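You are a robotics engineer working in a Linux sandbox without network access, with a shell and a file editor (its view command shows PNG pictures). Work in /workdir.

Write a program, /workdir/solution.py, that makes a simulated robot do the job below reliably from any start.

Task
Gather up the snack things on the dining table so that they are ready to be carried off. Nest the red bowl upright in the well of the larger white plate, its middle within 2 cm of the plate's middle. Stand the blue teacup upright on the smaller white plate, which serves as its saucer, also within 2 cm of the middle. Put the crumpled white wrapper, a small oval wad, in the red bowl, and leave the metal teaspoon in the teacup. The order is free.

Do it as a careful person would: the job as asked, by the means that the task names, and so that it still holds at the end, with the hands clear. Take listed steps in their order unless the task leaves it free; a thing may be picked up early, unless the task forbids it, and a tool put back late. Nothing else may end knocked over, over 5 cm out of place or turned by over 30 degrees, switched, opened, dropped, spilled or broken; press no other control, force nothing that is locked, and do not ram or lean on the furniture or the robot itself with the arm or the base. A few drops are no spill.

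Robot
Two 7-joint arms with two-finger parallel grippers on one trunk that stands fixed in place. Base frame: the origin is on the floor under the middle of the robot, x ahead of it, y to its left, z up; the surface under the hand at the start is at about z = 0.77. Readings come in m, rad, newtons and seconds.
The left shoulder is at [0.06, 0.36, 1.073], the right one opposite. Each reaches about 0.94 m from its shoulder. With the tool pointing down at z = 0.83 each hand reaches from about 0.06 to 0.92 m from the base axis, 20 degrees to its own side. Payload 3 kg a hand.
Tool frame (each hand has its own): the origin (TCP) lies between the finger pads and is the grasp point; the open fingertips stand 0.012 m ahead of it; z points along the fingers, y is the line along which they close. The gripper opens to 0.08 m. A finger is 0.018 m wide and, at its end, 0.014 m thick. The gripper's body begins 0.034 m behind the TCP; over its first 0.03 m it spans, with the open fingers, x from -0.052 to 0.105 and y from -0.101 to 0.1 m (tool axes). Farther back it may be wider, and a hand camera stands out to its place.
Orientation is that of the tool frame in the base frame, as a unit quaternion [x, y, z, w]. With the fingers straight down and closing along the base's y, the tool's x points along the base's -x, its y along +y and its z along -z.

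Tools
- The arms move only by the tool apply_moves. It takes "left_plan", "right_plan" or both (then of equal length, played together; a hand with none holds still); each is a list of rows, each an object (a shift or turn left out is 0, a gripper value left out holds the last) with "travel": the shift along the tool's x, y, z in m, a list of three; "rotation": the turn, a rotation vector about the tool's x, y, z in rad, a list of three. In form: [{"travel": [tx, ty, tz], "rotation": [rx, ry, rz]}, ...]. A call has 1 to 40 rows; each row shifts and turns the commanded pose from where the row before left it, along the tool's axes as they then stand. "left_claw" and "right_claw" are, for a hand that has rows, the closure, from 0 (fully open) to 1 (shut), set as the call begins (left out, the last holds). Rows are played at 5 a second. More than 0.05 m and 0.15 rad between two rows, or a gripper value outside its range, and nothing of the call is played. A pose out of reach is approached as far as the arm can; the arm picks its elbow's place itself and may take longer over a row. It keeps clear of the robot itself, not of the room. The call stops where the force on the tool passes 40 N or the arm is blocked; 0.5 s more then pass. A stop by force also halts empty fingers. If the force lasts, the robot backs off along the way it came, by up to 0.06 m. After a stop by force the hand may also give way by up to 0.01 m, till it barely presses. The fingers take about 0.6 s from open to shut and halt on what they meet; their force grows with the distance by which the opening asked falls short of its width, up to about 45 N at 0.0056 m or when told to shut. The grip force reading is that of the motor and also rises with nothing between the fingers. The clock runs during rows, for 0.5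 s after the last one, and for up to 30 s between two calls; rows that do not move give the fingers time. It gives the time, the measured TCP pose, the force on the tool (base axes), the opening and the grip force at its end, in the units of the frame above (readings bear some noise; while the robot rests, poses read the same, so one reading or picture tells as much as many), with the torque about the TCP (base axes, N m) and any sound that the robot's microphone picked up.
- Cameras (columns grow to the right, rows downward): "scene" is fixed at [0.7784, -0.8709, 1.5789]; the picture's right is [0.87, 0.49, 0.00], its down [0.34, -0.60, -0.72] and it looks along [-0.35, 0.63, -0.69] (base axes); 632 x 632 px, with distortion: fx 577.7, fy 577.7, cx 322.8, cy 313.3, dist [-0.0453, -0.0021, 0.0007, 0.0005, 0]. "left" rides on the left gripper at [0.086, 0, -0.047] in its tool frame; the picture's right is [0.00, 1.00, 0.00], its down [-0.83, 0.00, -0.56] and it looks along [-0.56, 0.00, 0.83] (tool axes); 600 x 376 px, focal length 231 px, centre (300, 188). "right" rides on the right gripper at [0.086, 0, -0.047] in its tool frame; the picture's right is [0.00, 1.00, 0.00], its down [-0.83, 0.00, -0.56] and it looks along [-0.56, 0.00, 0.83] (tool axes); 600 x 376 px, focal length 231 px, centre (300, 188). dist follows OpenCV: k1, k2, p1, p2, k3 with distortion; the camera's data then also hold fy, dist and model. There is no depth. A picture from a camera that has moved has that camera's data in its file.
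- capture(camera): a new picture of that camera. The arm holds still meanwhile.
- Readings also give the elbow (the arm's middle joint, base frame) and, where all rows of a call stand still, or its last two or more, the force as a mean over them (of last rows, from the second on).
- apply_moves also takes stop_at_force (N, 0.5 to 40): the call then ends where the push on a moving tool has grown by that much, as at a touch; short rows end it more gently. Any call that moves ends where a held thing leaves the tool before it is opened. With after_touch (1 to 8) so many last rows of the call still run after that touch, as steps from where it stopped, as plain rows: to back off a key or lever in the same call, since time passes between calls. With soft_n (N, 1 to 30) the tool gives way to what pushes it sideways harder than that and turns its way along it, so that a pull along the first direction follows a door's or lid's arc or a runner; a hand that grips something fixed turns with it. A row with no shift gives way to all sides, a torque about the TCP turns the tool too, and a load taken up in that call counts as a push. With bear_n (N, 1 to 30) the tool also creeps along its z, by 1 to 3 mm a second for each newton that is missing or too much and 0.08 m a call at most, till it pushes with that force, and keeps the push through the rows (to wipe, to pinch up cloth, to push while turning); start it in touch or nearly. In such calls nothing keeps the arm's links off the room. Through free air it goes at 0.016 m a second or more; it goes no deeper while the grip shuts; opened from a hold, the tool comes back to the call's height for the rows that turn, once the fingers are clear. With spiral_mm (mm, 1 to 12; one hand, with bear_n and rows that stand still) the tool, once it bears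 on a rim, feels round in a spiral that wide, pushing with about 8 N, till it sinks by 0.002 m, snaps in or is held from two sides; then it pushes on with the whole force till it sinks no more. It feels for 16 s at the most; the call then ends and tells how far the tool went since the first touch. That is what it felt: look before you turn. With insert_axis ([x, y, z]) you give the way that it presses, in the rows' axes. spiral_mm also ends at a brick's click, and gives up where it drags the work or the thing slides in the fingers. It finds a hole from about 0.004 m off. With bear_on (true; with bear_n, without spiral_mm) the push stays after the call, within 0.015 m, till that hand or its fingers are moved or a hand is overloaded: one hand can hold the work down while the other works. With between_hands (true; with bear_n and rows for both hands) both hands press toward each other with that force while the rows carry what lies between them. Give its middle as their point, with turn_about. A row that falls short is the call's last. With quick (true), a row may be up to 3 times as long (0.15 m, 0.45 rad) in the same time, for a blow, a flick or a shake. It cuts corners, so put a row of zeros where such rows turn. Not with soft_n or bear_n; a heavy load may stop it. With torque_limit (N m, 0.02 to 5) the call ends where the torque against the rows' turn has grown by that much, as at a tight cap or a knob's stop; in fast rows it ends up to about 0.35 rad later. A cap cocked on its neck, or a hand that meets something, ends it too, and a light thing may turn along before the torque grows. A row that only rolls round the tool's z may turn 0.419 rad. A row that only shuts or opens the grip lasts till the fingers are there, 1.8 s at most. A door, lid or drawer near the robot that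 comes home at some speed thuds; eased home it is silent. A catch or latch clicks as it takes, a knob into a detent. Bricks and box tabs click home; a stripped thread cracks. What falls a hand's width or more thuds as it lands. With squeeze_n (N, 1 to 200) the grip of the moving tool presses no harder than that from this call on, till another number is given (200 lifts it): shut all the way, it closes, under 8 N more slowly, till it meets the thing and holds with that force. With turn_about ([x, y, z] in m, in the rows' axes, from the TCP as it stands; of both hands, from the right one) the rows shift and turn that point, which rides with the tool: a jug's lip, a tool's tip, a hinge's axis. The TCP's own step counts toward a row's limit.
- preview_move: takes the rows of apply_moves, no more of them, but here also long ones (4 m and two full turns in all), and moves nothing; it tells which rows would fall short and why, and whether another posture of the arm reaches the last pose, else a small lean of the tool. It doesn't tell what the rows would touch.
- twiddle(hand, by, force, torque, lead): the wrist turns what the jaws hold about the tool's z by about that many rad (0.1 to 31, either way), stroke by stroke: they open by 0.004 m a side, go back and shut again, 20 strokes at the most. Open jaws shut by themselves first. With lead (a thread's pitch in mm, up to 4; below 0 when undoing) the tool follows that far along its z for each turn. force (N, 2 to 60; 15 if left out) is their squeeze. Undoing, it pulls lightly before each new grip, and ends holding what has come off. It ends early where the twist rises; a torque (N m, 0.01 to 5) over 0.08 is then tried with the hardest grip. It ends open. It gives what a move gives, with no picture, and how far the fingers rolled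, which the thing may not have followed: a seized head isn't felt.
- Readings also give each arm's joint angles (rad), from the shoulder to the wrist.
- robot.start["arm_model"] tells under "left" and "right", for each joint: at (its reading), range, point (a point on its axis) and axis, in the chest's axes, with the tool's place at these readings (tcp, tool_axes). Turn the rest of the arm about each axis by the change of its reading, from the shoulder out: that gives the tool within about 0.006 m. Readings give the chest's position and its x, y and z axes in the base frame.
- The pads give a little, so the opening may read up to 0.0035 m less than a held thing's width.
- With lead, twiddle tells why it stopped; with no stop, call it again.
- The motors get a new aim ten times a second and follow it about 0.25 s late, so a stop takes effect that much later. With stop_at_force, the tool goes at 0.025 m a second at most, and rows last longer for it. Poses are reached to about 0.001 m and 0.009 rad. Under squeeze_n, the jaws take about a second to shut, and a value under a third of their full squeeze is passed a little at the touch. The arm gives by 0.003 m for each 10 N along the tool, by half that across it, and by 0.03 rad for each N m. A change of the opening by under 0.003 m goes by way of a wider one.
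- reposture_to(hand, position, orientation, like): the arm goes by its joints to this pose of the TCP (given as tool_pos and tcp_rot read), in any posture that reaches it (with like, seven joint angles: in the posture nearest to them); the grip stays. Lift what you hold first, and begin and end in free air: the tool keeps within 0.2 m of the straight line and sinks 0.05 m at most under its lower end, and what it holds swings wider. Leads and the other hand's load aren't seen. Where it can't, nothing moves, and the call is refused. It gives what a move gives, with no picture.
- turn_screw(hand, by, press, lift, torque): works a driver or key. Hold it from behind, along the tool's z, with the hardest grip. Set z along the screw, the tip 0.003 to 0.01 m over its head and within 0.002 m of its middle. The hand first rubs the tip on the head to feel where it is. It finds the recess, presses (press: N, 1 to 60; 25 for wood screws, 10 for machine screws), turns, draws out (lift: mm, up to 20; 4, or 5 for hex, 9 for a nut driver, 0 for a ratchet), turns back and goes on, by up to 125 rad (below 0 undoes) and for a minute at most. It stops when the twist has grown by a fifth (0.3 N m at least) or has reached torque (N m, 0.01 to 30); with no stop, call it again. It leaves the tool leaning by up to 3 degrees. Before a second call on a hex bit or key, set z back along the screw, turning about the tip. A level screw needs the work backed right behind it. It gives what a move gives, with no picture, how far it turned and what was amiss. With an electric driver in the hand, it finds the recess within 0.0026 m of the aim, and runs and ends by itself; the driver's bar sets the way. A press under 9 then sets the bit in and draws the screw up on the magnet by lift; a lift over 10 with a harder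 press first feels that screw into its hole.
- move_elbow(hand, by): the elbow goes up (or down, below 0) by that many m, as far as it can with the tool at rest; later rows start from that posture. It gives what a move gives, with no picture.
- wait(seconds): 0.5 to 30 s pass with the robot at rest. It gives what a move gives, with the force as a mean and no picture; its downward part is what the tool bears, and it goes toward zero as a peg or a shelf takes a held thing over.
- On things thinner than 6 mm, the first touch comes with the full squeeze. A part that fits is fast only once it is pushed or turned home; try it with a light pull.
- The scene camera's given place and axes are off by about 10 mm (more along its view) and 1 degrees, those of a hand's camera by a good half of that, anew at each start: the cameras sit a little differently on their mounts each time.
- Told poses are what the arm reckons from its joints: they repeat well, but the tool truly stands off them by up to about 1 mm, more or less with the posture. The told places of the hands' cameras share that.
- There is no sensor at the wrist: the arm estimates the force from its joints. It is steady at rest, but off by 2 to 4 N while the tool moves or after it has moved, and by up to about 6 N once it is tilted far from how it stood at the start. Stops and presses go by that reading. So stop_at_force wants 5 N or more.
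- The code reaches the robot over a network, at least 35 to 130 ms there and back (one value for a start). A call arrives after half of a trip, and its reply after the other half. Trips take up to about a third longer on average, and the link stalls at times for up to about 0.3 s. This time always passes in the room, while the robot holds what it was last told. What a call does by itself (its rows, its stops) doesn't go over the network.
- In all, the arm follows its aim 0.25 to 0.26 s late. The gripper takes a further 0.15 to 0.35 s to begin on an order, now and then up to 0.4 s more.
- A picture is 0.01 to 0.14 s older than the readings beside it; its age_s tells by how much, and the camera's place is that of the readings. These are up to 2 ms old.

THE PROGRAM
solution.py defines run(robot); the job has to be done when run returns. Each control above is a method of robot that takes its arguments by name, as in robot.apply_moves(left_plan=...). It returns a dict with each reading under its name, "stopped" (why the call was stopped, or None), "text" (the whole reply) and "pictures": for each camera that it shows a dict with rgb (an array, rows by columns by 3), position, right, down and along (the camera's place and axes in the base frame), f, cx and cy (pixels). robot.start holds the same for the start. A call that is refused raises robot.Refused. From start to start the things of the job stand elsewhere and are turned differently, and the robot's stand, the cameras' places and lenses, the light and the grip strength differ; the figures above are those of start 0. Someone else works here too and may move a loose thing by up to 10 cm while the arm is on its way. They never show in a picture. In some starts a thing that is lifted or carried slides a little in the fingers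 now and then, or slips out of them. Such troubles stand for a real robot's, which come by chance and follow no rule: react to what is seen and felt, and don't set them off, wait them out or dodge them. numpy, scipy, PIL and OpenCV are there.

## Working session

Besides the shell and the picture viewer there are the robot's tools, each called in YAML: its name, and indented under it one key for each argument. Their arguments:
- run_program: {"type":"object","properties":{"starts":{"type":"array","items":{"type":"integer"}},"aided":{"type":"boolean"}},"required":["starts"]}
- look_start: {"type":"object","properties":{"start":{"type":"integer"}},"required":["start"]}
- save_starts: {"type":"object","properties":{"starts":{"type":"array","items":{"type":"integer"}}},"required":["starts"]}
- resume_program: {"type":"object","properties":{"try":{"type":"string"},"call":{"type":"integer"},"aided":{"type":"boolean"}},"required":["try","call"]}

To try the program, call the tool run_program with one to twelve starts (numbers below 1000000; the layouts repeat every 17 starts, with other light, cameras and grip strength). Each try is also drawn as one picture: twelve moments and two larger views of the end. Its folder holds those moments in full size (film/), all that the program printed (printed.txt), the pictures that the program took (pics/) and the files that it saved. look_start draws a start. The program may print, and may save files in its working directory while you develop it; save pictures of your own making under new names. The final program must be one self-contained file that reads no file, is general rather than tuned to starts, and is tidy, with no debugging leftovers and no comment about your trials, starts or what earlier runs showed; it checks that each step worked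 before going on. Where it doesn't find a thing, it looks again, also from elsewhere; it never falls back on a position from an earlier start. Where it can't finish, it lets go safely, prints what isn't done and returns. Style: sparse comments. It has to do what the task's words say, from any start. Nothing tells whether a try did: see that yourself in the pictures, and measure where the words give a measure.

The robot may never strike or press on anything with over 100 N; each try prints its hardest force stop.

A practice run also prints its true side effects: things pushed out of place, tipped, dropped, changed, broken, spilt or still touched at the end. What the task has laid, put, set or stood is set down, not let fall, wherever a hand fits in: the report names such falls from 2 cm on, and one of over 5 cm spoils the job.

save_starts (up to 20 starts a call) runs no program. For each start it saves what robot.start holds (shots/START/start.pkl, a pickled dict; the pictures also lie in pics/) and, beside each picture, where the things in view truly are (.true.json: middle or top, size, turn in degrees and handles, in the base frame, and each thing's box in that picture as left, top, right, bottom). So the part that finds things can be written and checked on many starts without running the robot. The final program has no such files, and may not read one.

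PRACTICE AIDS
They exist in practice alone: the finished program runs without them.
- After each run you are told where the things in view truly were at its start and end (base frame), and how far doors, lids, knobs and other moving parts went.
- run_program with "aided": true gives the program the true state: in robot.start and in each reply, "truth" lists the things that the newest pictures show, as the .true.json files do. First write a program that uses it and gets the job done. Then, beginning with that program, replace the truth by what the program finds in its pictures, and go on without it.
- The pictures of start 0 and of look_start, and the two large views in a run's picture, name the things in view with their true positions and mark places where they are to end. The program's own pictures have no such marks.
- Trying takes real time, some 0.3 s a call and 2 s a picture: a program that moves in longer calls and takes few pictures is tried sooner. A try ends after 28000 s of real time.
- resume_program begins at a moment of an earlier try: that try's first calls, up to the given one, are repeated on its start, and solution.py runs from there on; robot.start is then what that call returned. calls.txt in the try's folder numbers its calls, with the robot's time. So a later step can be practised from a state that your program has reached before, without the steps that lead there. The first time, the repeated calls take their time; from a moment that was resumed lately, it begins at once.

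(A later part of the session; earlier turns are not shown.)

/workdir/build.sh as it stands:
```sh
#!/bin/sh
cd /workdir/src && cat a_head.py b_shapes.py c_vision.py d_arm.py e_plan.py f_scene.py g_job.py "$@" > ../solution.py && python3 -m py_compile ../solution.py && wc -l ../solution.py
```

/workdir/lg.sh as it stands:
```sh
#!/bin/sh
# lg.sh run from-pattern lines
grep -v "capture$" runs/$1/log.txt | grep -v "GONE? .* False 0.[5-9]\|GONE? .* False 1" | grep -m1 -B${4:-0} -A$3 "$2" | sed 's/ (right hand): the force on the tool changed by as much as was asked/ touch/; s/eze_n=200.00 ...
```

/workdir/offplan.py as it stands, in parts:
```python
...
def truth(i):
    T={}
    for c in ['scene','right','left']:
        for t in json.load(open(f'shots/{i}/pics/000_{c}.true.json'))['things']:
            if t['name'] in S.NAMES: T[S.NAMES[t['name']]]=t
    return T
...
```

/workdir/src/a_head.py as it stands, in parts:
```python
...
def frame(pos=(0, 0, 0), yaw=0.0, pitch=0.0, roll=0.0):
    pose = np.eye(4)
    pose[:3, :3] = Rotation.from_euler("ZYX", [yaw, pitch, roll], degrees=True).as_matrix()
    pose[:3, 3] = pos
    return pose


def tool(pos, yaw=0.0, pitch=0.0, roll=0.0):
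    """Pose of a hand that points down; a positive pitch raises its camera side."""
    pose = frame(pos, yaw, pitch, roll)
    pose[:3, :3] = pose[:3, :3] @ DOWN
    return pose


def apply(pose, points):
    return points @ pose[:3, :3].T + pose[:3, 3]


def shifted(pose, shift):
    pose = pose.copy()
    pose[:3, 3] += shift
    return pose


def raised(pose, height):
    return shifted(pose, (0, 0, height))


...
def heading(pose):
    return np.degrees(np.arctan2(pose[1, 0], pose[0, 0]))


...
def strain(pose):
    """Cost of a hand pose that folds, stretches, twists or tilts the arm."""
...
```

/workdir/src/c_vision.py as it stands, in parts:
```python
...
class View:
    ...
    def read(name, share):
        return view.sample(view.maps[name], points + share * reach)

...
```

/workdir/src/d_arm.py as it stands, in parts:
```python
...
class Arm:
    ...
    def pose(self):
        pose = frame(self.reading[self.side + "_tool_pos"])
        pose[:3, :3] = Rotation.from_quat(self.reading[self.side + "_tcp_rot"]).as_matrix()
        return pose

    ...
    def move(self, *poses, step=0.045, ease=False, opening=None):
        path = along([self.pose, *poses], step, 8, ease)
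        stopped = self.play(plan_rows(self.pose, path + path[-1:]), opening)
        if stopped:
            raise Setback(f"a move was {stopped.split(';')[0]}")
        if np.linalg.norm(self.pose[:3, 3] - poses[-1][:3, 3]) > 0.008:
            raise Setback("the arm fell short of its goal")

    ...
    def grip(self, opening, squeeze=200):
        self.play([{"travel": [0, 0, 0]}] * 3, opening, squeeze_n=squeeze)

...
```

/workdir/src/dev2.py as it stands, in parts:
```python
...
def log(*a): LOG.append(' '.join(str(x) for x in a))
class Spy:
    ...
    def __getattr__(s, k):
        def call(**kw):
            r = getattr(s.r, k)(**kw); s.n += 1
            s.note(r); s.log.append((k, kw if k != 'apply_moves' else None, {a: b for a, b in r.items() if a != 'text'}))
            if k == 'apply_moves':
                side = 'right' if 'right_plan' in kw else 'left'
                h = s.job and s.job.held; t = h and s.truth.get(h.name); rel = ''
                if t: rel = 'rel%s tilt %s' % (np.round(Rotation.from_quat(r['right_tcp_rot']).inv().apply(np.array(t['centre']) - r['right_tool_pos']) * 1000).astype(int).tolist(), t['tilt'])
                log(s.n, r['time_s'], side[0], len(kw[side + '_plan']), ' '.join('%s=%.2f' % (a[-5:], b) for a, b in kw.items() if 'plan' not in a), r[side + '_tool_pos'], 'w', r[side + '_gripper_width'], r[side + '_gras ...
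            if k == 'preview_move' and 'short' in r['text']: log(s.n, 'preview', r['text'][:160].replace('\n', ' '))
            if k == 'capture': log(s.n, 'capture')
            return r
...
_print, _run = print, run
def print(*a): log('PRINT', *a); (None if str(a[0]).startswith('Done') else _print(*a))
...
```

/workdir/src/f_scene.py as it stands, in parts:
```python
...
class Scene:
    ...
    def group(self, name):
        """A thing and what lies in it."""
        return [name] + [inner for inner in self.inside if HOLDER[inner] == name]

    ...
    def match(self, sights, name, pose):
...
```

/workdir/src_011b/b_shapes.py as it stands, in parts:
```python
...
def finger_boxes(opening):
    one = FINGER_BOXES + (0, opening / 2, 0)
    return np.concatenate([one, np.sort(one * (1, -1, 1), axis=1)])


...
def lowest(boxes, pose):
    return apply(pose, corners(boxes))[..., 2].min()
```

View /workdir/runs/012_start18/film.png

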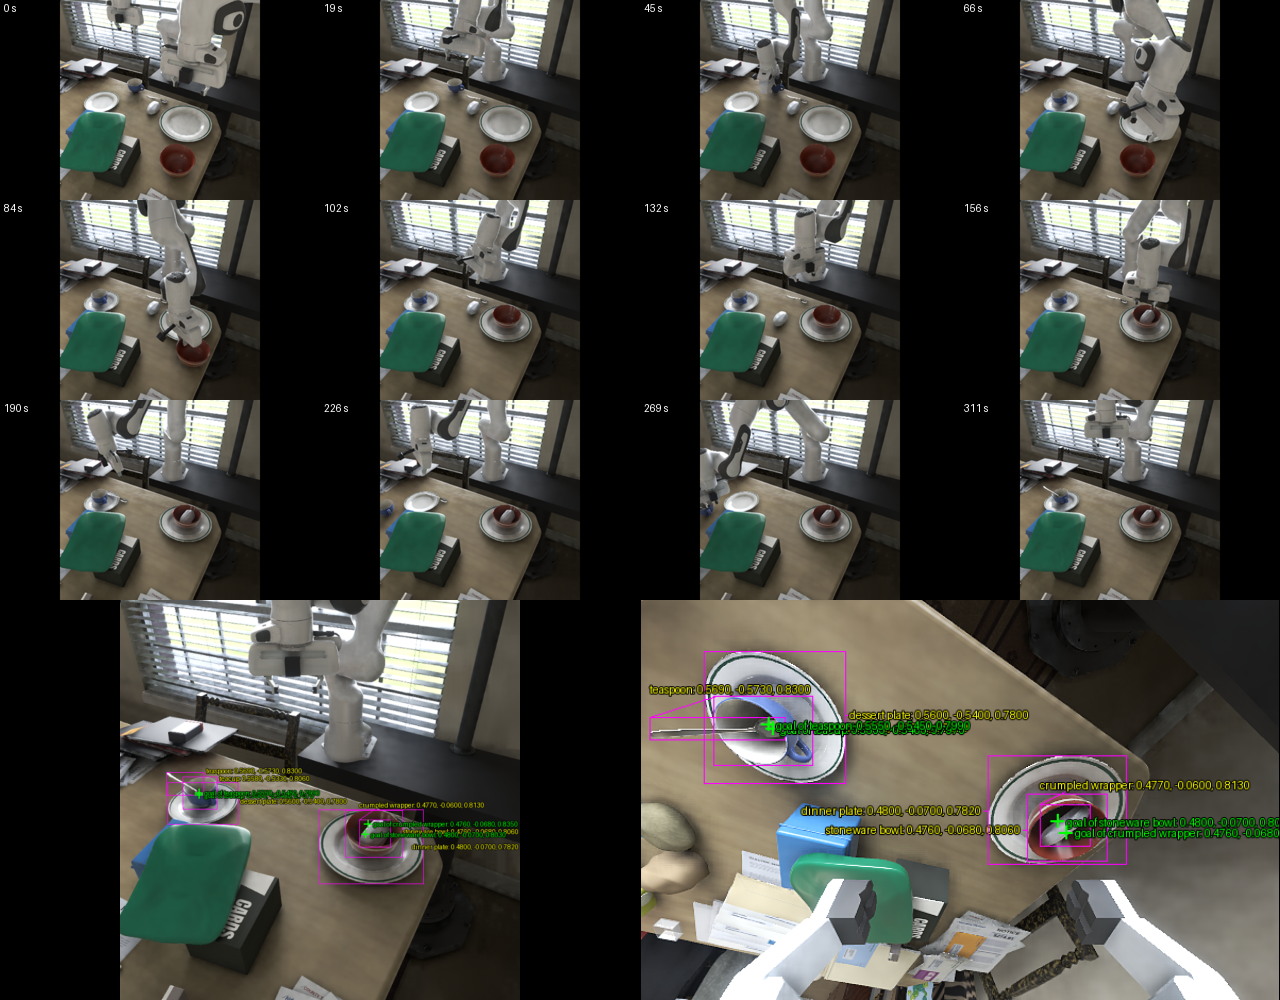

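```bash
cd /workdir && grep -n "passed\|40 N\|blocked" runs/012_start17/log.txt | cut -c1-220; ./lg.sh 012_start17 '^8[6-9] ' 26 0 | cut -c1-170
```

```text
173:127 164.1 r 3 eze_n=14.00 _claw=0.39 [0.5381, -0.3723, 0.7888] w 0.0502 7.8 F [1.1, -1.5, 4.3]  stopped in row 1 (right hand): the force on the tool passed its limit at 40 N (the re  
329:229 315.5 r 26 force=6.00 [0.3149, -0.3326, 0.7848] w 0.0304 0.0 F [-1.4, -0.5, 1.3]  stopped in row 17 (right hand): the force on the tool passed its limit at 40 N (the r  
86 109.0 r 18 force=6.00 [0.5998, -0.0596, 0.8404] w 0.0036 34.6 F [-0.1, -0.7, -0.4] rel[-11, -50, 53] tilt 0 row 2 touch;  
PRINT bowl: the bowl met something on its way down
87 110.6 r 5  [0.6002, -0.0596, 0.8898] w 0.0036 35.9 F [1.0, -1.3, -2.8] rel[-11, -48, 55] tilt 2   
   PLACE None [0.6, -0.06, 0.82, 90.0, 0.0, -14.826] 0.1s
89 112.0 r 4  [0.5994, -0.0601, 0.8406] w 0.0036 35.1 F [0.7, -0.9, 0.2] rel[-11, -50, 54] tilt 0   
90 113.1 r 18 force=6.00 [0.5994, -0.0601, 0.8403] w 0.0036 34.6 F [1.0, -0.6, -0.4] rel[-11, -50, 53] tilt 0 row 3 touch;  
PRINT bowl: the bowl met something on its way down
91 114.7 r 5  [0.6004, -0.0607, 0.8902] w 0.0036 35.3 F [0.8, -1.2, -2.3] rel[-10, -49, 56] tilt 2   
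92 118.3 r 31 force=6.00 [0.6001, -0.0597, 0.8401] w 0.0036 35.4 F [0.6, -1.1, 0.0] rel[-10, -51, 53] tilt 0 row 15 touch  
93 119.8 r 3 _claw=0.71 [0.5999, -0.0604, 0.8399] w 0.0234 0.2 F [0.0, -1.1, 1.0]    
94 122.0 r 8  [0.5872, -0.0604, 0.9187] w 0.0234 0.1 F [1.0, -0.1, -0.4]    
96 123.6 r 5 _claw=0.00 [0.6612, -0.0543, 1.0089] w 0.0799 0.1 F [0.2, -0.2, 2.0]    
   FIND bowl 1 True ['0.91/1.0', '0.91/1.0', '0.91/1.0', '0.91/1.0', '0.91/1.0'] [ 0.663 -0.05   0.77 ] 0 0 err 1.6 yaw -18 tilt 0 0.1s
   PLACED? bowl False 258.2
   GRASP bowl plate True ([-0.06, 0.0, 0.05, 90.0, 0.0, -14.826], 0.0, [0.6, -0.05, 0.82, 90.35, 0.0, -14.83]) 0.3s
99 125.8 r 5 _claw=0.57 [0.5809, -0.0512, 0.9021] w 0.0337 0.1 F [0.9, -1.3, 0.5]    
101 127.0 r 3  [0.5939, -0.0506, 0.8539] w 0.0337 0.1 F [-0.2, -1.1, 1.3]    
103 130.9 r 16 force=6.00 [0.6032, -0.0506, 0.8197] w 0.0337 0.0 F [0.7, -1.0, 1.3]    
104 132.6 r 3 _claw=1.00 [0.603, -0.0505, 0.8197] w 0.0036 34.6 F [-0.9, -0.8, 0.9]    
105 134.4 r 6  [0.5977, -0.0505, 0.8473] w 0.0036 35.1 F [1.6, -0.6, -1.4] rel[-1, -52, 32] tilt 1   
   PLACE plate [0.351, -0.105, 0.825, 90.0, 0.0, -14.826] 0.0s
108 137.9 r 14  [0.351, -0.1052, 0.8631] w 0.0036 35.3 F [0.8, -2.6, -3.0] rel[-1, -52, 31] tilt 1   
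110 142.2 r 22 force=6.00 [0.351, -0.1049, 0.8244] w 0.0036 35.4 F [0.4, 0.2, 0.5] rel[-1, -51, 32] tilt 2 row 18 touch  
112 143.7 r 3 _claw=0.71 [0.3511, -0.1049, 0.8244] w 0.0238 0.1 F [-0.8, 0.2, 2.0]    
113 145.2 r 5  [0.336, -0.1056, 0.8822] w 0.0238 0.1 F [-0.5, -1.3, 1.3]    
115 146.8 r 5 _claw=0.00 [0.4104, -0.0998, 0.9953] w 0.0799 0.0 F [-0.4, 0.1, 1.4]    
   FIND bowl 1 True ['0.92/1.0', '0.92/1.0', '0.92/1.0', '0.92/1.0', '0.92/1.0'] [ 0.41  -0.104  0.775] 0 0 err 0.1 yaw -18 tilt 0 0.2s
```

```bash
cd /workdir && for s in 17 18 22 25 26 28; do echo "== $s"; grep -v "capture$\|GONE\|PLACE\|NESTED" runs/012_start$s/log.txt | grep -B7 "PRINT wrapper: a move" | grep -v "^--" | grep "claw=0.[2-9]\|left the\|rel" | grep -v PRINT | sed 's/(right hand): //; s/stopped in //' | cut -c1-165; done
```

```text
== 17
126 163.2 r 3 eze_n=3.00 _claw=0.62 [0.5386, -0.372, 0.7876] w 0.0558 1.5 F [0.0, -0.6, 4.6]    
127 164.1 r 3 eze_n=14.00 _claw=0.39 [0.5381, -0.3723, 0.7888] w 0.0502 7.8 F [1.1, -1.5, 4.3]  row 1 the force on the tool passed its limit at 40 N (the re  
128 165.2 r 6  [0.5383, -0.3718, 0.7944] w 0.0492 3.9 F [-1.7, 0.9, 3.6] rel[2, -1, 5] tilt 13 row 3 the held thing left the tool; the commanded pose is no  
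130 166.2 r 6  [0.5373, -0.3711, 0.7949] w 0.0488 3.1 F [0.1, 2.3, 3.8] rel[2, -2, 6] tilt 14 row 2 the held thing left the tool; the commanded pose is no  
190 258.7 r 3 eze_n=3.00 _claw=0.62 [0.4415, -0.1951, 0.7892] w 0.0611 4.0 F [-1.5, -1.6, 2.2]    
191 260.9 r 3 eze_n=14.00 _claw=0.32 [0.4412, -0.1944, 0.7889] w 0.0558 8.7 F [-3.7, -1.0, 6.3]    
192 262.2 r 6  [0.4431, -0.196, 0.8018] w 0.0535 0.0 F [-1.2, 0.3, 1.4] rel[28, 8, 3] tilt 32 row 5 the held thing left the tool; the commanded pose is no  
== 18
103 147.2 r 3 eze_n=3.00 _claw=0.62 [0.5661, -0.2762, 0.7858] w 0.0552 2.4 F [0.8, -0.4, 0.5]    
104 149.0 r 3 eze_n=14.00 _claw=0.40 [0.5661, -0.2762, 0.7858] w 0.0498 5.6 F [0.9, -0.4, 0.3]    
105 150.8 r 6  [0.5625, -0.2774, 0.8138] w 0.0498 5.2 F [-0.4, 0.1, -0.6] rel[-2, -1, 0] tilt 1   
108 154.6 r 16  [0.4828, -0.0791, 0.9013] w 0.0482 0.1 F [-1.9, -1.3, 0.6] rel[-2, 20, 88] tilt 45 row 14 the held thing left the tool; the commanded pose is n  
== 22
99 141.8 r 3 eze_n=3.00 _claw=0.62 [0.4578, -0.17, 0.7843] w 0.0626 0.6 F [-0.2, 0.5, -0.4]    
100 143.0 r 3 eze_n=14.00 _claw=0.30 [0.4579, -0.1701, 0.7847] w 0.0562 4.0 F [-0.6, 0.6, -0.5]    
101 144.0 r 6  [0.4579, -0.1703, 0.7894] w 0.0554 0.1 F [0.6, 0.9, -1.4] rel[-24, -4, 6] tilt 171 row 3 the held thing left the tool; the commanded pose is no  
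== 25
92 135.1 r 3 eze_n=3.00 _claw=0.62 [0.4816, -0.1734, 0.7986] w 0.0585 2.6 F [-0.5, -1.7, 0.9]    
93 136.8 r 3 eze_n=14.00 _claw=0.36 [0.4812, -0.1736, 0.7989] w 0.0524 4.5 F [-1.0, -0.9, 1.9]    
94 137.9 r 6  [0.4814, -0.1744, 0.8031] w 0.0515 1.2 F [0.6, -4.0, -0.2] rel[0, 3, 21] tilt 172 row 3 the held thing left the tool; the commanded pose is no  
== 26
111 174.7 r 3 eze_n=3.00 _claw=0.62 [0.6616, -0.0392, 0.7848] w 0.0573 1.3 F [2.5, -2.0, -0.2]    
112 176.0 r 3 eze_n=14.00 _claw=0.37 [0.6616, -0.0393, 0.7848] w 0.0512 4.1 F [2.4, -1.9, -0.3]    
113 177.6 r 6  [0.6612, -0.0399, 0.8051] w 0.0495 0.1 F [1.6, -1.4, 1.1] rel[3, -1, 20] tilt 0 row 6 the held thing left the tool; the commanded pose is no  
125 194.9 r 3 eze_n=3.00 _claw=0.62 [0.6633, -0.0377, 0.7851] w 0.0565 8.4 F [2.2, -1.3, -0.9]    
126 196.2 r 3 eze_n=14.00 _claw=0.38 [0.6633, -0.0377, 0.7851] w 0.0485 23.2 F [2.0, -1.2, -0.8]    
127 197.0 r 6  [0.6634, -0.0376, 0.7855] w 0.0505 3.0 F [1.8, -1.9, 0.0] rel[1, -1, 1] tilt 0 row 1 the held thing left the tool; the commanded pose is no  
== 28
126 192.1 r 3 eze_n=3.00 _claw=0.62 [0.4511, -0.1167, 0.7892] w 0.0588 1.0 F [-2.2, 0.9, -0.4]    
127 193.5 r 3 eze_n=14.00 _claw=0.35 [0.4517, -0.1158, 0.7893] w 0.0546 9.0 F [-1.0, -0.7, -1.7]    
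128 195.1 r 6  [0.4531, -0.117, 0.8077] w 0.0658 0.0 F [-1.3, -0.2, 0.7] rel[39, 20, 17] tilt 19 row 6 the held thing left the tool; the commanded pose is no  
```

```bash
cd /workdir && cat > wg.py <<'E'
import re,sys,glob
for f in sorted(sum([glob.glob(f'runs/{a}*/log.txt') for a in sys.argv[1:]],[])):
    L=open(f).read().split('\n'); out=None
    for i,l in enumerate(L):
        if 'eze_n=3.00' in l:
            if out: print(out)
            g=[x for x in L[:i] if 'GRASP wrapper' in x][-1]; fi=[x for x in L[:i] if 'FIND wrapper' in x and 'True' in x][-1]
            out=f.split('/')[1][1:].replace('_start','/')+' '+re.search(r'err.*tilt \d+',fi).group(0).replace('err ','e').replace(' yaw ',' y').replace(' tilt ',' t')+' z'+re.search(r'0\.(\d+)\] w',l).group(1)
        m=re.match(r'\d+ .* w 0\.0(\d+) ([\d.]+) F \S+ \S+ \S+ (rel\[.*\] tilt \d+)?',l)
        if out and m:
            if 'eze_n=200' in l or ('claw' in l and 'eze' not in l): print(out); out=None; continue
            out+=' |%s %s %s'%(m.group(1)[:2],m.group(2),(m.group(3) or '').replace('rel','').replace(', ',',').replace(' tilt ','t'))
            if 'left the tool' in l: print(out+' LOST'); out=None
E
python3 wg.py 010 011 012 | cut -c1-200
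```

```text
10/2 e0.6 y3 t0 z7869 |54 0.8  |48 6.5  |48 6.3 [-8,0,4]t0 |48 6.5 [-8,1,4]t12 |48 6.0 [-8,0,4]t11
10/4 e1.5 y2 t0 z7834 |55 1.6  |49 6.0  |49 5.7 [0,1,-2]t1 |49 5.6 [0,2,-2]t1 |49 5.6 [0,1,-3]t0 |49 5.6 [0,2,-3]t1
10/6 e0.9 y-177 t0 z7837 |55 2.1  |49 5.4  |49 6.6 [1,1,-1]t0 |49 5.9 [0,1,-2]t0 |49 5.5 [1,0,-2]t1
11/12 e0.6 y3 t0 z7864 |55 5.5  |49 4.6  |49 5.2 [0,0,1]t2 |49 5.5 [1,1,0]t11 |49 5.5 [0,0,1]t11
11/13 e3.3 y-177 t0 z7858 |55 2.5  |5 5.3  |49 5.4 [-3,-2,0]t0 |49 4.8 [-4,-1,0]t1 |5 5.0 [-4,-1,0]t1
11/14 e2.0 y-177 t0 z7841 |56 2.1  |50 4.5  |50 4.4 [-2,-1,-2]t0 |50 5.1 [-1,0,-1]t0 |50 4.5 [-2,-1,-1]t1
11/16 e1.6 y3 t0 z7858 |56 2.6  |51 4.6  |51 4.6 [2,1,0]t0 |51 4.8 [2,1,0]t1 |51 5.0 [2,1,0]t1
11/2 e0.7 y3 t0 z788 |54 3.6  |49 6.2  |49 6.7 [-8,0,5]t0 |49 6.3 [-8,1,5]t12 |49 6.2 [-8,1,5]t12
11/3 e2.3 y-176 t0 z7867 |60 5.1  |54 1.5  LOST
11/3 e2.5 y-177 t0 z786 |54 4.0  |48 7.5  |49 5.6 [-22,2,11]t2 |49 5.7 [-21,1,11]t2 |49 5.3 [-22,2,12]t2
11/3 e3.6 y-177 t0 z7841 |55 0.7  |49 6.0  |49 5.7 [-4,-1,-2]t0 |49 5.0 [-3,-1,-2]t1 |49 5.4 [-3,0,-2]t5
11/6 e1.3 y-178 t0 z7856 |55 2.6  |49 6.6  |49 6.7 [0,1,0]t0 |49 6.2 [-1,1,0]t0 |49 5.5 [0,1,1]t0
11/7 e3.8 y177 t0 z7873 |54 1.2  |49 5.9  |49 6.3 [-3,-1,3]t1 |46 0.1 [9,6,108]t141 LOST
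11/7 e447.0 y65 t141 z7899 |57 2.3  |51 2.6  |50 0.0 [-284,-198,-213]t141 |50 0.1 [-208,-245,-151]t141 |50 0.1 [-190,-245,-171]t141
12/17 e0.2 y3 t0 z7876 |55 1.5  |50 7.8  |49 3.9 [2,-1,5]t13 LOST
12/17 e1.4 y2 t0 z7857 |55 2.6  |48 6.2  |48 6.2 [2,1,1]t1 |48 5.8 [2,0,0]t0
12/17 e5.9 y173 t21 z7892 |61 4.0  |55 8.7  |53 0.0 [28,8,3]t32 LOST
12/17 e10.6 y-179 t19 z8001 |55 2.4  |49 6.5  |49 6.6 [-4,-2,-1]t20 |49 6.3 [-4,-2,-1]t6 |49 6.3 [-2,-2,-1]t17
12/18 e4.2 y-176 t0 z7854 |55 2.9  |49 6.2  |49 5.8 [-4,-1,0]t1 |49 5.7 [-4,-1,0]t1
12/18 e2.7 y-176 t0 z7858 |55 2.4  |49 5.6  |49 5.2 [-2,-1,0]t1 |48 0.1 [-2,20,88]t45 LOST
12/21 e1.3 y1 t0 z785 |55 2.3  |49 5.4  |49 5.6 [0,0,0]t0 |49 6.1 [0,1,0]t0
12/21 e5.1 y-178 t16 z8031 |58 1.4  |51 4.3  |51 4.2 [-2,-2,0]t15 |51 4.7 [-2,-2,0]t7 |51 5.1 [-1,-2,-1]t6
12/22 e2.2 y179 t0 z7876 |53 0.4  |48 7.3  |47 6.0 [-7,0,5]t1 |47 6.3 [-7,-1,4]t12
12/22 e4.2 y175 t161 z7843 |62 0.6  |56 4.0  |55 0.1 [-24,-4,6]t171 LOST
12/22 e3.7 y-175 t171 z7849 |59 0.1  |52 5.1  |52 4.8 [-19,-2,2]t171 |52 5.2 [-18,-3,2]t171 |52 5.4 [-19,-2,2]t171
12/22 e4.9 y-173 t171 z7846 |55 2.0  |49 6.0  |49 6.4 [2,0,2]t170 |49 5.9 [2,0,2]t170 |49 6.2 [3,0,2]t170
12/25 e3.1 y3 t0 z7864 |55 2.2  |49 5.3  |49 5.8 [-3,-1,2]t0 |49 5.1 [-3,-1,2]t12
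12/25 e2.4 y178 t161 z7986 |58 2.6  |52 4.5  |51 1.2 [0,3,21]t172 LOST
12/25 e2.9 y179 t161 z7991 |64 1.9  |57 2.9  |51 5.1  |51 5.0 [3,-2,17]t162 |51 5.4 [3,-2,18]t165 |51 4.8 [3,-2,18]t165 |51 4.9 [3,-2,18]t166
12/26 e1.4 y4 t0 z7854 |54 2.7  |49 5.2  |49 5.4 [1,0,0]t0 |49 6.0 [0,1,0]t0
12/26 e2.1 y-2 t0 z8088 |56 2.1  |50 5.1  |50 5.6 [3,0,-1]t1 |50 5.0 [3,0,0]t1 |50 5.3 [3,0,0]t1
12/26 e1.2 y6 t0 z7848 |57 1.3  |51 4.1  |49 0.1 [3,-1,20]t0 LOST
12/26 e0.6 y4 t0 z7851 |56 8.4  |48 23.2  |50 3.0 [1,-1,1]t0 LOST
12/26 e0.4 y3 t0 z785 |56 0.7  |50 4.6  |50 4.9 [0,-1,0]t0 |50 4.4 [1,0,0]t2 |50 4.7 [0,-1,0]t2
12/27 e2.7 y2 t0 z7846 |56 2.5  |50 5.7  |50 5.3 [3,1,-1]t0 |50 5.4 [3,1,-1]t1
12/27 e6.5 y2 t23 z8074 |49 2.2  |42 1.1  LOST
12/27 e5.4 y5 t12 z8073 |45 2.8  |39 2.5  |32 0.1  LOST
12/27 e5.6 y2 t12 z8011 |51 3.1  |47 8.5  |46 7.1 [5,-2,9]t16 |46 7.4 [5,-1,9]t4 |45 5.3 [4,-3,10]t10
12/28 e0.7 y2 t0 z7841 |55 5.5  |49 5.4  |49 5.2 [1,1,-1]t0 |49 5.2 [1,1,-1]t0
12/28 e4.7 y175 t22 z7892 |58 1.0  |54 9.0  |65 0.0 [39,20,17]t19 LOST
12/28 e4.9 y-178 t19 z8027 |54 0.2  |49 6.0  |49 5.8 [-3,-1,3]t18 |49 5.8 [-3,-1,3]t6 |49 6.1 [-2,-2,4]t6
```

```bash
cd /workdir && cat src/t1.py | head -40; for r in 005 006 007 008; do echo "== $r"; head -c 1300 runs/${r}_start0/printed.txt | cut -c1-130 | head -14; done; ls runs/012_start17 | head; ls runs/012_start17/pics | wc -l
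```

```text
def run(robot):
    robot = Spy(robot); robot.tag = 'wrapper'; arm = Arm(robot, 'right')
    import builtins
    out = builtins.print
    globals()['print'] = lambda *a, **k: None
    Z = [{"travel": [0, 0, 0]}] * 3
    arm.move(tool((0.48, -0.33, 0.93))); robot.capture(camera='right')
    def state():
        t = robot.truth['wrapper']
        return '%s t%d w%.1f f%.0f' % (np.round(1000 * apply(np.linalg.inv(arm.pose), np.array(t['centre']))).astype(int).tolist(), t['tilt'], arm.opening * 1000, arm.reading['right_grasp_force'])
    home = np.array([0.47, -0.33])
    trials = [(0.001, pitch, 0, 0, f, w) for rep in range(2) for pitch in (0, 18) for f, w in [(3, 0), (5, 0), (8, 0), (12, 0), (18, 0), (20, 0.052), (20, 0.047)]]
    for gap, pitch, x, skew, f, w in trials:
        t = robot.truth['wrapper']
        W = frame((*t['centre'][:2], 0.77), t['yaw'])
        g = tool((x, 0, 0), skew, pitch); g = raised(g, gap - lowest(finger_boxes(0.08), g))
        p = W @ g; res = []
        try:
            arm.move(raised(arm.pose, 0.83 - arm.pose[2, 3]), raised(p, 0.04), opening=0.08)
            arm.move(p, step=0.012)
            arm.play(Z, w, squeeze_n=f); res.append(state())
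            arm.move(raised(p, 0.025), step=0.008); res.append(state())
            q = frame((*home, 0.77), 0) @ g
            arm.move(shifted(q, (-0.06, 0.03, 0.06)), shifted(q, (0, -0.03, 0.03)), shifted(q, (-0.06, 0.03, 0.06)), raised(q, 0.025), step=0.025, ease=True)
            arm.play(Z * 5); res.append(state())
            arm.move(raised(q, 0.002), step=0.008)
        except Setback as e:
            res.append('LOST ' + str(e)[33:41]); res.append(state())
        arm.play(Z, 0.08)
        out(pitch, f, w, ' | '.join(res))
== 005
2 87.5 wrapper 3 {'squeeze_n': 6, 'right_claw': 0.12499999999999989} [0.5389, -0.3708, 0.7856] w 0.0698 0.0 F [0.3, -0.3, 0.5] [0.
3 89.4 wrapper 3 {'squeeze_n': 6, 'right_claw': 0.1875} [0.5389, -0.3708, 0.7856] w 0.0648 0.2 F [-0.5, 0.2, 0.2] [0.538, -0.371, 
4 91.2 wrapper 3 {'squeeze_n': 6, 'right_claw': 0.23750000000000004} [0.5391, -0.371, 0.7861] w 0.0598 4.5 F [1.4, 0.4, 1.2] [0.53
5 93.8 wrapper 3 {'squeeze_n': 6, 'right_claw': 0.2875} [0.5391, -0.371, 0.786] w 0.0571 1.7 F [-1.4, 0.0, -0.5] [0.538, -0.37, 0.
    ["right joints allow a turn about the tool's z of: [2.967, -4.538]", 'stopped in row 3 (right hand): the held thing left the t
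6 96.3 wrapper 3 {'squeeze_n': 6, 'right_claw': 0.3375} [0.5391, -0.3709, 0.7859] w 0.0547 3.9 F [-1.0, -0.1, 0.4] [0.538, -0.37, 
8 102.5 wrapper 3 {'squeeze_n': 6, 'right_claw': 1.0} [0.5391, -0.3709, 0.7858] w 0.0544 2.6 F [-0.9, 0.8, -0.7] [0.538, -0.37, 0.
10 103.9 wrapper 3 {'squeeze_n': 10, 'right_claw': 1.0} [0.5391, -0.3709, 0.7858] w 0.0514 6.5 F [-0.5, 0.3, -0.8] [0.537,
== 006
squeeze 4
2 88.4 wrapper 3 {'squeeze_n': 4, 'right_claw': 1.0} [0.5389, -0.3708, 0.7856] w 0.0555 2.2 F [-0.3, -0.3, 0.2] [0.538, -0.37, 0.7
3 89.8 wrapper 4 {} [0.5398, -0.3703, 0.8049] w 0.0523 3.2 F [-1.7, -0.6, -0.1] [0.539, -0.369, 0.805] -3.0 1  
5 92.8 wrapper 11 {} [0.5397, -0.3716, 0.8059] w 0.0523 3.4 F [-2.6, -0.2, -0.5] [0.538, -0.371, 0.806] -3.0 1  
6 95.8 wrapper 12 {} [0.5396, -0.3714, 0.8059] w 0.0523 3.8 F [-1.0, 0.1, -0.8] [0.538, -0.37, 0.806] -3.0 1  
7 97.2 wrapper 4 {} [0.5392, -0.37, 0.7855] w 0.0523 3.9 F [-0.8, 0.5, 1.8] [0.538, -0.369, 0.786] -3.0 0  
8 98.6 wrapper 3 {'right_claw': 0.0} [0.5393, -0.37, 0.7854] w 0.08 0.0 F [-0.9, 0.8, 1.5] [0.538, -0.369, 0.785] -3.0 0  
squeeze 6
9 104.2 wrapper 3 {'squeeze_n': 6, 'right_claw': 1.0} [0.5393, -0.37, 0.7855] w 0.0541 11.6 F [-0.8, 0.8, 1.3] [0.538, -0.369, 0.7
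10 105.9 wrapper 4 {} [0.5398, -0.3703, 0.8066] w 0.0424 3.4 F [-1.7, 0.0, 2.6] [0.535, -0.376, 0.791] -9.0 21 stopped in row 4 (r
    ["right joints allow a turn about the tool's z of: [2.967, -4.538]", 'stopped in row 4 (right hand): the held thing left the t
the move was stopped: stopped i
== 007
0.001 0 0 0 3 [([1, 1, -2], 0, 0.0554), ([1, 1, -3], 0, 0.0554), ([0, 1, -2], 0, 0.0554)]
0.001 0 0 0 4 [([0, 1, -2], 0, 0.0546), ([0, 1, -2], 1, 0.0531), 'the move was stopped: stopped in row 9 (right hand): the held th
0.001 0 0 0 6 [([0, 1, -2], 0, 0.0533), ([1, 1, -3], 0, 0.0512), ([1, 1, -3], 0, 0.0512)]
0.001 0 0 0 9 [([1, 1, -3], 1, 0.0538), ([2, 0, -3], 1, 0.0483), ([1, 1, -3], 0, 0.0483)]
0.004 0 0 0 3 [([0, 1, 1], 0, 0.0549), ([1, 1, 0], 1, 0.0549), ([1, 0, 1], 1, 0.0549)]
0.004 0 0 0 6 [([0, 1, 1], 0, 0.0546), 'the move was stopped: stopped in row 5 (right hand): the held thing left th', ([8, 1, 25],
0.007 0 0 0 3 [([-1, 0, 3], 2, 0.0546), 'the move was stopped: stopped in row 3 (right hand): the held thing left th', ([0, -1, 11
0.001 20 0 0 3 [([0, 0, 0], 1, 0.0547), ([1, 0, -1], 1, 0.0523), ([0, 1, 0], 1, 0.0523)]
0.001 20 0 0 5 [([1, 1, -1], 0, 0.0528), ([1, 1, 0], 1, 0.0515), ([1, 1, 0], 1, 0.0515)]
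0.001 -18 0 0 4 [([0, 0, 0], 2, 0.0531), ([1, 1, -1], 2, 0.0531), ([0, 1, -1], 2, 0.0531)]
0.001 35 0 0 3 [([0, 0, 0], 0, 0.0546), ([0, 0, 0], 0, 0.0547), ([0, 0, 0], 0, 0.0547)]
0.001 0 0.02 0 3 [([19, 1, -2], 0, 0.0571), ([19, 1, -3], 1, 0.0571), 'the move was stopped: stopped in row 9 (right hand): the h
== 008
0 3 0 [1, 1, -2] t0 w55.7 f2 | [1, 1, -3] t0 w55.0 f2 | [1, 1, -3] t1 w55.0 f2
0 5 0 [0, 1, -4] t0 w54.1 f7 | [1, 1, -3] t1 w52.3 f3 | [1, 1, -3] t1 w52.3 f4
0 8 0 [1, 1, -3] t1 w52.6 f7 | [1, 1, -3] t1 w49.1 f6 | [1, 0, -3] t1 w49.1 f6
0 12 0 [0, 1, -2] t1 w47.7 f8 | [0, 1, -2] t1 w47.5 f7 | [0, 1, -2] t0 w47.5 f8
0 18 0 [1, 1, -3] t1 w43.4 f15 | [1, 1, -3] t0 w43.4 f15 | [1, 1, -4] t0 w43.4 f14
0 20 0.052 [1, 1, -2] t0 w55.0 f1 | [1, 1, -3] t0 w52.2 f4 | [1, 1, -3] t0 w52.2 f4
0 20 0.047 [1, 1, -3] t0 w49.9 f8 | [1, 0, -3] t0 w47.7 f7 | [2, 0, -2] t4 w47.7 f7
18 3 0 [1, 0, 0] t0 w54.6 f2 | [1, 0, 0] t0 w54.6 f3 | [1, 0, -1] t0 w54.6 f2
18 5 0 [1, 0, -1] t0 w52.2 f10 | LOST row 5 (r | [-12, -6, 22] t0 w41.3 f0
18 8 0 [0, 1, -1] t0 w52.2 f3 | [0, 1, -1] t0 w49.4 f5 | LOST row 19 ( | [-2, 30, 62] t0 w41.3 f0
18 12 0 [1, 0, -1] t0 w47.0 f8 | [1, 0, -1] t1 w47.0 f8 | [1, 0, 0] t1 w47.0 f8
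18 18 0 [1, 1, 0] t1 w44.5 f12 | [1, 0, 0] t2 w43.0 f14 | [-2, -6, 13] t47 w28.0 f15 | LOST  | [6, -2, -3] t59 w27.8 f19
18 20 0.052 LOST  | [-17, 3, 24] t0 w80.0 f0
18 20 0.047 [1, 0, 0] t0 w47.4 f7 | [1, 0, 0] t1 w47.4 f7 | [1, 0, 0] t0 w47.4 f8
calls.txt
film
film.png
log.pkl
log.txt
pics
printed.txt
solution.py
168
```

```bash
cd /workdir && cat > src/dev4.py <<'E'
import random
def run(robot):
    robot = Spy(robot); arm = Arm(robot, 'right'); rng = random.Random(repr(robot.start['right_tool_pos']))
    Z = [{"travel": [0, 0, 0]}] * 3; out = []
    left = Arm(robot, 'left')
    if left.pose[1, 3] < 0.3: left.move(raised(left.pose, 1.2 - left.pose[2, 3]), tool((0.53, 0.335, 1.2), 45))
    arm.move(tool((0.48, -0.33, 0.96))); robot.capture(camera='right')
    def state():
        t = robot.truth['wrapper']
        return '%s t%d w%.1f f%.0f' % (np.round(1000 * apply(np.linalg.inv(arm.pose), np.array(t['centre']))).astype(int).tolist(), t['tilt'], arm.opening * 1000, arm.squeeze)
    t = robot.truth['wrapper']; home = frame((*t['centre'][:2], 0.77), t['yaw'])
    trials = [(gap, bite) for gap in (0.001, 0.003, 0.005) for bite in (0.003, 0.007, 0.011)] * 4; rng.shuffle(trials)
    try:
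      for gap, bite in trials:
        t = robot.truth['wrapper']
        if np.hypot(*(np.array(t['centre']) - home[:3, 3])[:2]) > 0.05 or t['centre'][2] > 0.79: out.append('STRAY'); break
        yaw = (t['yaw'] - heading(home) + 90) % 180 - 90 + heading(home)
        W = frame((*t['centre'][:2], 0.77), yaw); pitch = rng.choice((0, 0, 10))
        flip = min((0, 180), key=lambda f: strain(home @ tool((0, 0, 0.015), f)))
        g = tool((rng.gauss(0, 0.004), rng.gauss(0, 0.0015), 0), flip + rng.gauss(0, 3), pitch); g = raised(g, gap - lowest(finger_boxes(0.08), g))
        p = W @ g; res = []; ok = 'OK'
        try:
            arm.move(raised(arm.pose, 0.82 - arm.pose[2, 3]), raised(p, 0.035), opening=0.08)
            arm.move(raised(p, 0.004), p, step=0.012)
            arm.grip(0.03, squeeze=3); arm.grip(arm.opening - bite, squeeze=14); res.append(state())
            arm.move(raised(p, 0.025), step=0.008); res.append(state())
            q = home @ g; r = home @ frame(yaw=25) @ g
            arm.move(shifted(r, (-0.015, 0.015, 0.1)), raised(q, 0.03), shifted(r, (0.015, -0.015, 0.1)), raised(q, 0.025), step=0.02, ease=True)
            res.append(state())
            arm.move(raised(q, 0.002), step=0.008)
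        except Setback as e:
            ok = 'LOST%d' % len(res); res.append(str(e)[19:75:1].replace(' (right hand)', '')); res.append(state())
        arm.grip(0.08)
        if ok != 'OK': arm.move(raised(arm.pose, 0.9 - arm.pose[2, 3])); robot.capture(camera='right')
        out.append('%s %s %s p%d t%d %s' % (ok, gap, bite, pitch, t['tilt'], ' | '.join(res)))
    finally: open('trials.txt', 'w').write('\n'.join(out) + '\n')
    _print(len(out), sum(o[:2] == 'OK' for o in out))
E
./build.sh dev2.py dev4.py
```

```text
1509 ../solution.py
```

run_program:
  starts: [34,38,39,42]
  aided: true

```text
start 34: the program ran to its end; ended at 680 s after 290 calls; force stops 0; side effects: none; picture: runs/013_start34/film.png
truly, at the start (base frame, m): stoneware bowl middle [0.66, -0.05, 0.801], turned 0.0 degrees; dinner plate middle [0.411, -0.105, 0.782], turned -160.0 degrees; teacup middle [0.34, -0.488, 0.801], turned 90.0 degrees; dessert plate middle [0.51, -0.59, 0.78], turned 0.0 degrees; crumpled wrapper middle [0.538, -0.372, 0.785], turned -4.0 degrees; teaspoon middle [0.338, -0.356, 0.777], turned -47.0 degrees; glasses case middle [0.3, -0.862, 0.839], turned 19.0 degrees; card file box middle [0.709, -0.469, 0.812], turned 12.0 degrees
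truly, at the end (base frame, m): stoneware bowl middle [0.66, -0.05, 0.801], turned 0.0 degrees; dinner plate middle [0.411, -0.105, 0.782], turned -160.0 degrees; teacup middle [0.34, -0.488, 0.801], turned 90.0 degrees; dessert plate middle [0.51, -0.59, 0.78], turned 0.0 degrees; crumpled wrapper middle [0.537, -0.369, 0.785], turned -4.0 degrees; teaspoon middle [0.338, -0.356, 0.777], turned -47.0 degrees; card file box middle [0.709, -0.469, 0.812], turned 12.0 degrees; padded mailer middle [0.763, -0.359, 0.871], turned 25.0 degrees; holiday card box middle [0.764, -0.252, 0.814], turned 12.0 degrees; refill box middle [0.947, -0.216, 0.812], turned 15.0 degrees
36 35

start 38: the program ran to its end; ended at 105 s after 52 calls; force stops 0; side effects: glasses wrap was dropped, not set down; crumpled wrapper was let fall 8 cm into its place; picture: runs/013_start38/film.png
truly, at the start (base frame, m): stoneware bowl middle [0.66, -0.05, 0.801], turned 0.0 degrees; dinner plate middle [0.412, -0.078, 0.782], turned 170.0 degrees; teacup middle [0.34, -0.488, 0.801], turned 90.0 degrees; dessert plate middle [0.51, -0.59, 0.78], turned 0.0 degrees; crumpled wrapper middle [0.517, -0.348, 0.785], turned -2.0 degrees; teaspoon middle [0.398, -0.286, 0.777], turned 2.0 degrees; padded mailer middle [0.763, -0.359, 0.871], turned 25.0 degrees; card file box middle [0.709, -0.469, 0.812], turned 12.0 degrees; holiday card box middle [0.764, -0.252, 0.814], turned 12.0 degrees
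truly, at the end (base frame, m): stoneware bowl middle [0.66, -0.05, 0.801], turned 0.0 degrees; dinner plate middle [0.412, -0.078, 0.782], turned 170.0 degrees; teacup middle [0.34, -0.488, 0.801], turned 90.0 degrees; dessert plate middle [0.51, -0.59, 0.78], turned 0.0 degrees; crumpled wrapper middle [0.512, -0.29, 0.785], turned -38.0 degrees; teaspoon middle [0.398, -0.285, 0.777], turned 3.0 degrees; padded mailer middle [0.763, -0.359, 0.871], turned 25.0 degrees; card file box middle [0.709, -0.469, 0.812], turned 12.0 degrees; holiday card box middle [0.764, -0.252, 0.814], turned 12.0 degrees
7 4

start 39: the program ran to its end; ended at 142 s after 68 calls; force stops 0; side effects: glasses wrap was dropped, not set down; crumpled wrapper was let fall 10 cm into its place; picture: runs/013_start39/film.png
truly, at the start (base frame, m): stoneware bowl middle [0.71, 0.0, 0.801], turned 0.0 degrees; dinner plate middle [0.486, 0.001, 0.782], turned -176.0 degrees; teacup middle [0.399, -0.417, 0.801], turned 90.0 degrees; dessert plate middle [0.56, -0.54, 0.78], turned 0.0 degrees; crumpled wrapper middle [0.63, -0.284, 0.785], turned -28.0 degrees; teaspoon middle [0.426, -0.277, 0.777], turned 118.0 degrees; card file box middle [0.759, -0.419, 0.812], turned 12.0 degrees; padded mailer middle [0.813, -0.309, 0.871], turned 25.0 degrees; holiday card box middle [0.814, -0.202, 0.814], turned 12.0 degrees; glasses case middle [0.35, -0.812, 0.839], turned 19.0 degrees
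truly, at the end (base frame, m): stoneware bowl middle [0.71, 0.0, 0.801], turned 0.0 degrees; dinner plate middle [0.486, 0.001, 0.782], turned -176.0 degrees; teacup middle [0.399, -0.417, 0.801], turned 90.0 degrees; dessert plate middle [0.56, -0.54, 0.78], turned 0.0 degrees; crumpled wrapper middle [0.631, -0.185, 0.783], turned -50.0 degrees; teaspoon middle [0.426, -0.277, 0.777], turned 118.0 degrees; padded mailer middle [0.846, -0.315, 0.87], turned 15.0 degrees; card file box middle [0.759, -0.419, 0.812], turned 12.0 degrees; holiday card box middle [0.814, -0.202, 0.814], turned 12.0 degrees; refill box middle [0.997, -0.166, 0.812], turned 15.0 degrees
9 7

start 42: the program crashed; ended at 114 s after 46 calls; force stops 0; side effects: green mailer tipped; green mailer was pushed out of place; picture: runs/013_start42/film.png
truly, at the start (base frame, m): stoneware bowl middle [0.66, 0.0, 0.801], turned 0.0 degrees; dinner plate middle [0.451, -0.02, 0.782], turned 3.0 degrees; teacup middle [0.34, -0.438, 0.801], turned 90.0 degrees; dessert plate middle [0.51, -0.54, 0.78], turned 0.0 degrees; crumpled wrapper middle [0.551, -0.279, 0.785], turned 168.0 degrees; teaspoon middle [0.316, -0.241, 0.777], turned 52.0 degrees; holiday card box middle [0.764, -0.202, 0.814], turned 12.0 degrees; padded mailer middle [0.763, -0.309, 0.871], turned 25.0 degrees; stapled statement middle [0.924, 0.066, 0.777], turned 89.0 degrees; stapled statement middle [0.936, 0.073, 0.783], turned 101.0 degrees; small envelope middle [0.947, 0.037, 0.786], turned 10.0 degrees; catalog middle [0.939, 0.068, 0.78], turned 71.0 degrees; refill box middle [0.947, -0.166, 0.812], turned 15.0 degrees; glasses case middle [0.3, -0.812, 0.839], turned 19.0 degrees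; card file box middle [0.709, -0.419, 0.812], turned 12.0 degrees
truly, at the end (base frame, m): stoneware bowl middle [0.66, 0.0, 0.801], turned 0.0 degrees; dinner plate middle [0.45, -0.02, 0.782], turned 2.0 degrees; teacup middle [0.34, -0.438, 0.801], turned 90.0 degrees; dessert plate middle [0.51, -0.54, 0.78], turned 0.0 degrees; crumpled wrapper middle [0.532, -0.282, 0.785], turned 164.0 degrees; teaspoon middle [0.316, -0.241, 0.777], turned 52.0 degrees; padded mailer middle [0.648, -0.19, 0.846], turned 99.0 degrees; card file box middle [0.709, -0.419, 0.812], turned 12.0 degrees; holiday card box middle [0.769, -0.2, 0.814], turned 13.0 degrees; refill box middle [0.947, -0.166, 0.812], turned 15.0 degrees
Traceback (most recent call last):
  File "solution.py", line 1506, in run
    if ok != 'OK': arm.move(raised(arm.pose, 0.9 - arm.pose[2, 3])); robot.capture(camera='right')
                   ~~~~~~~~^^^^^^^^^^^^^^^^^^^^^^^^^^^^^^^^^^^^^^^^
  File "solution.py", line 716, in move
    raise Setback("the arm fell short of its goal")
<run_path>.Setback: the arm fell short of its goal
```

```bash
cd /workdir; for s in 34 38 39 42; do echo "== $s"; grep -n -v "^OK" runs/013_start$s/trials.txt | cut -c1-190; done; echo; sort -k2,3 runs/013_start34/trials.txt | awk 'NR%2==1' | cut -c1-130
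```

```text
== 34
33:LOST1 0.005 0.007 p0 t0 [-4, 0, 3] t2 w50.2 f4 | in row 3: the held thing left the tool | [-3, -4, 10] t14 w50.1 f4
== 38
4:LOST1 0.003 0.007 p0 t0 [6, 0, -1] t0 w53.4 f11 | in row 2: the held thing left the tool | [6, 0, -1] t0 w53.8 f8
6:LOST2 0.003 0.003 p10 t0 [2, 0, 1] t0 w55.9 f1 | [2, 0, 1] t0 w53.2 f3 | in row 7: the held thing left the tool | [1, -1, 2] t4 w53.0 f2
7:STRAY
== 39
8:LOST2 0.005 0.007 p10 t0 [-8, 0, 1] t0 w47.4 f6 | [-8, -1, 1] t0 w47.4 f7 | in row 9: the held thing left the tool | [-40, 83, 93] t162 w45.9 f0
9:STRAY
== 42
4:LOST3 0.005 0.007 p0 t0 [-1, -1, 1] t0 w43.2 f16 | [-2, 0, 1] t0 w47.8 f6 | [-3, -1, 1] t2 w47.8 f6 | in row 4: the held thing left the tool | [-8, -1, -6] t18 w53.9 f0

OK 0.001 0.003 p0 t0 [-2, 0, -2] t0 w65.4 f0 | [-1, 0, -1] t0 w52.6 f3 | [-1, 0, -2] t1 w52.6 f4
OK 0.001 0.003 p0 t0 [1, 0, -2] t0 w68.1 f0 | [2, -2, 23] t0 w54.0 f0 | [3, -4, 23] t0 w54.0 f0
OK 0.001 0.007 p0 t0 [-6, 0, -2] t0 w48.0 f6 | [-6, 0, -2] t0 w48.0 f6 | [-6, 1, -2] t1 w48.0 f6
OK 0.001 0.007 p0 t0 [7, 0, -2] t0 w50.3 f5 | [7, 0, -2] t0 w50.4 f5 | [6, 1, -1] t1 w50.4 f5
OK 0.001 0.011 p0 t0 [-8, 0, -2] t0 w46.4 f11 | [-7, 0, -3] t0 w44.9 f9 | [-8, 0, -3] t0 w44.9 f9
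OK 0.001 0.011 p0 t0 [6, 1, -2] t0 w47.5 f10 | [5, 1, -2] t0 w46.1 f9 | [6, 1, -2] t1 w46.0 f9
OK 0.003 0.003 p0 t0 [1, 0, -1] t0 w63.6 f0 | [1, 1, 1] t3 w50.4 f5 | [1, 1, 2] t3 w50.4 f5
OK 0.003 0.003 p10 t0 [5, 1, 2] t0 w52.5 f3 | [0, 0, 26] t0 w67.5 f0 | [1, 3, 27] t0 w53.4 f0
OK 0.003 0.007 p0 t0 [-2, 1, 0] t0 w48.8 f6 | [-2, 1, -1] t0 w48.8 f6 | [-2, 0, -1] t0 w48.8 f7
OK 0.003 0.007 p0 t0 [2, -1, 1] t0 w47.8 f7 | [3, 0, 1] t1 w48.4 f6 | [2, 0, 0] t0 w48.4 f7
OK 0.003 0.011 p0 t0 [-3, 0, 0] t0 w46.1 f9 | [-4, 0, 0] t0 w46.4 f8 | [-4, 0, -1] t1 w46.4 f8
OK 0.003 0.011 p0 t0 [-8, -1, 0] t0 w45.2 f10 | [-8, 0, 0] t0 w43.6 f12 | [-8, 0, -1] t0 w43.6 f12
OK 0.005 0.003 p0 t0 [-4, 0, 1] t0 w65.7 f0 | [-3, 0, 27] t0 w51.3 f0 | [-3, 0, 27] t0 w51.3 f0
OK 0.005 0.003 p0 t0 [2, 0, 4] t1 w52.6 f1 | [3, -2, 27] t0 w55.3 f0 | [4, -3, 27] t0 w52.3 f0
LOST1 0.005 0.007 p0 t0 [-4, 0, 3] t2 w50.2 f4 | in row 3: the held thing left the tool | [-3, -4, 10] t14 w50.1 f4
OK 0.005 0.007 p10 t0 [-2, 0, 2] t0 w47.6 f11 | [-2, 0, 2] t0 w46.1 f9 | [-2, 0, 2] t0 w46.1 f9
OK 0.005 0.011 p0 t0 [-1, -1, 1] t0 w45.8 f10 | [-1, 0, 3] t4 w45.2 f9 | [-1, -1, 3] t4 w45.2 f8
OK 0.005 0.011 p0 t0 [0, 1, 2] t1 w47.5 f11 | [0, 0, 2] t1 w45.9 f9 | [0, 0, 1] t0 w45.9 f9
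```

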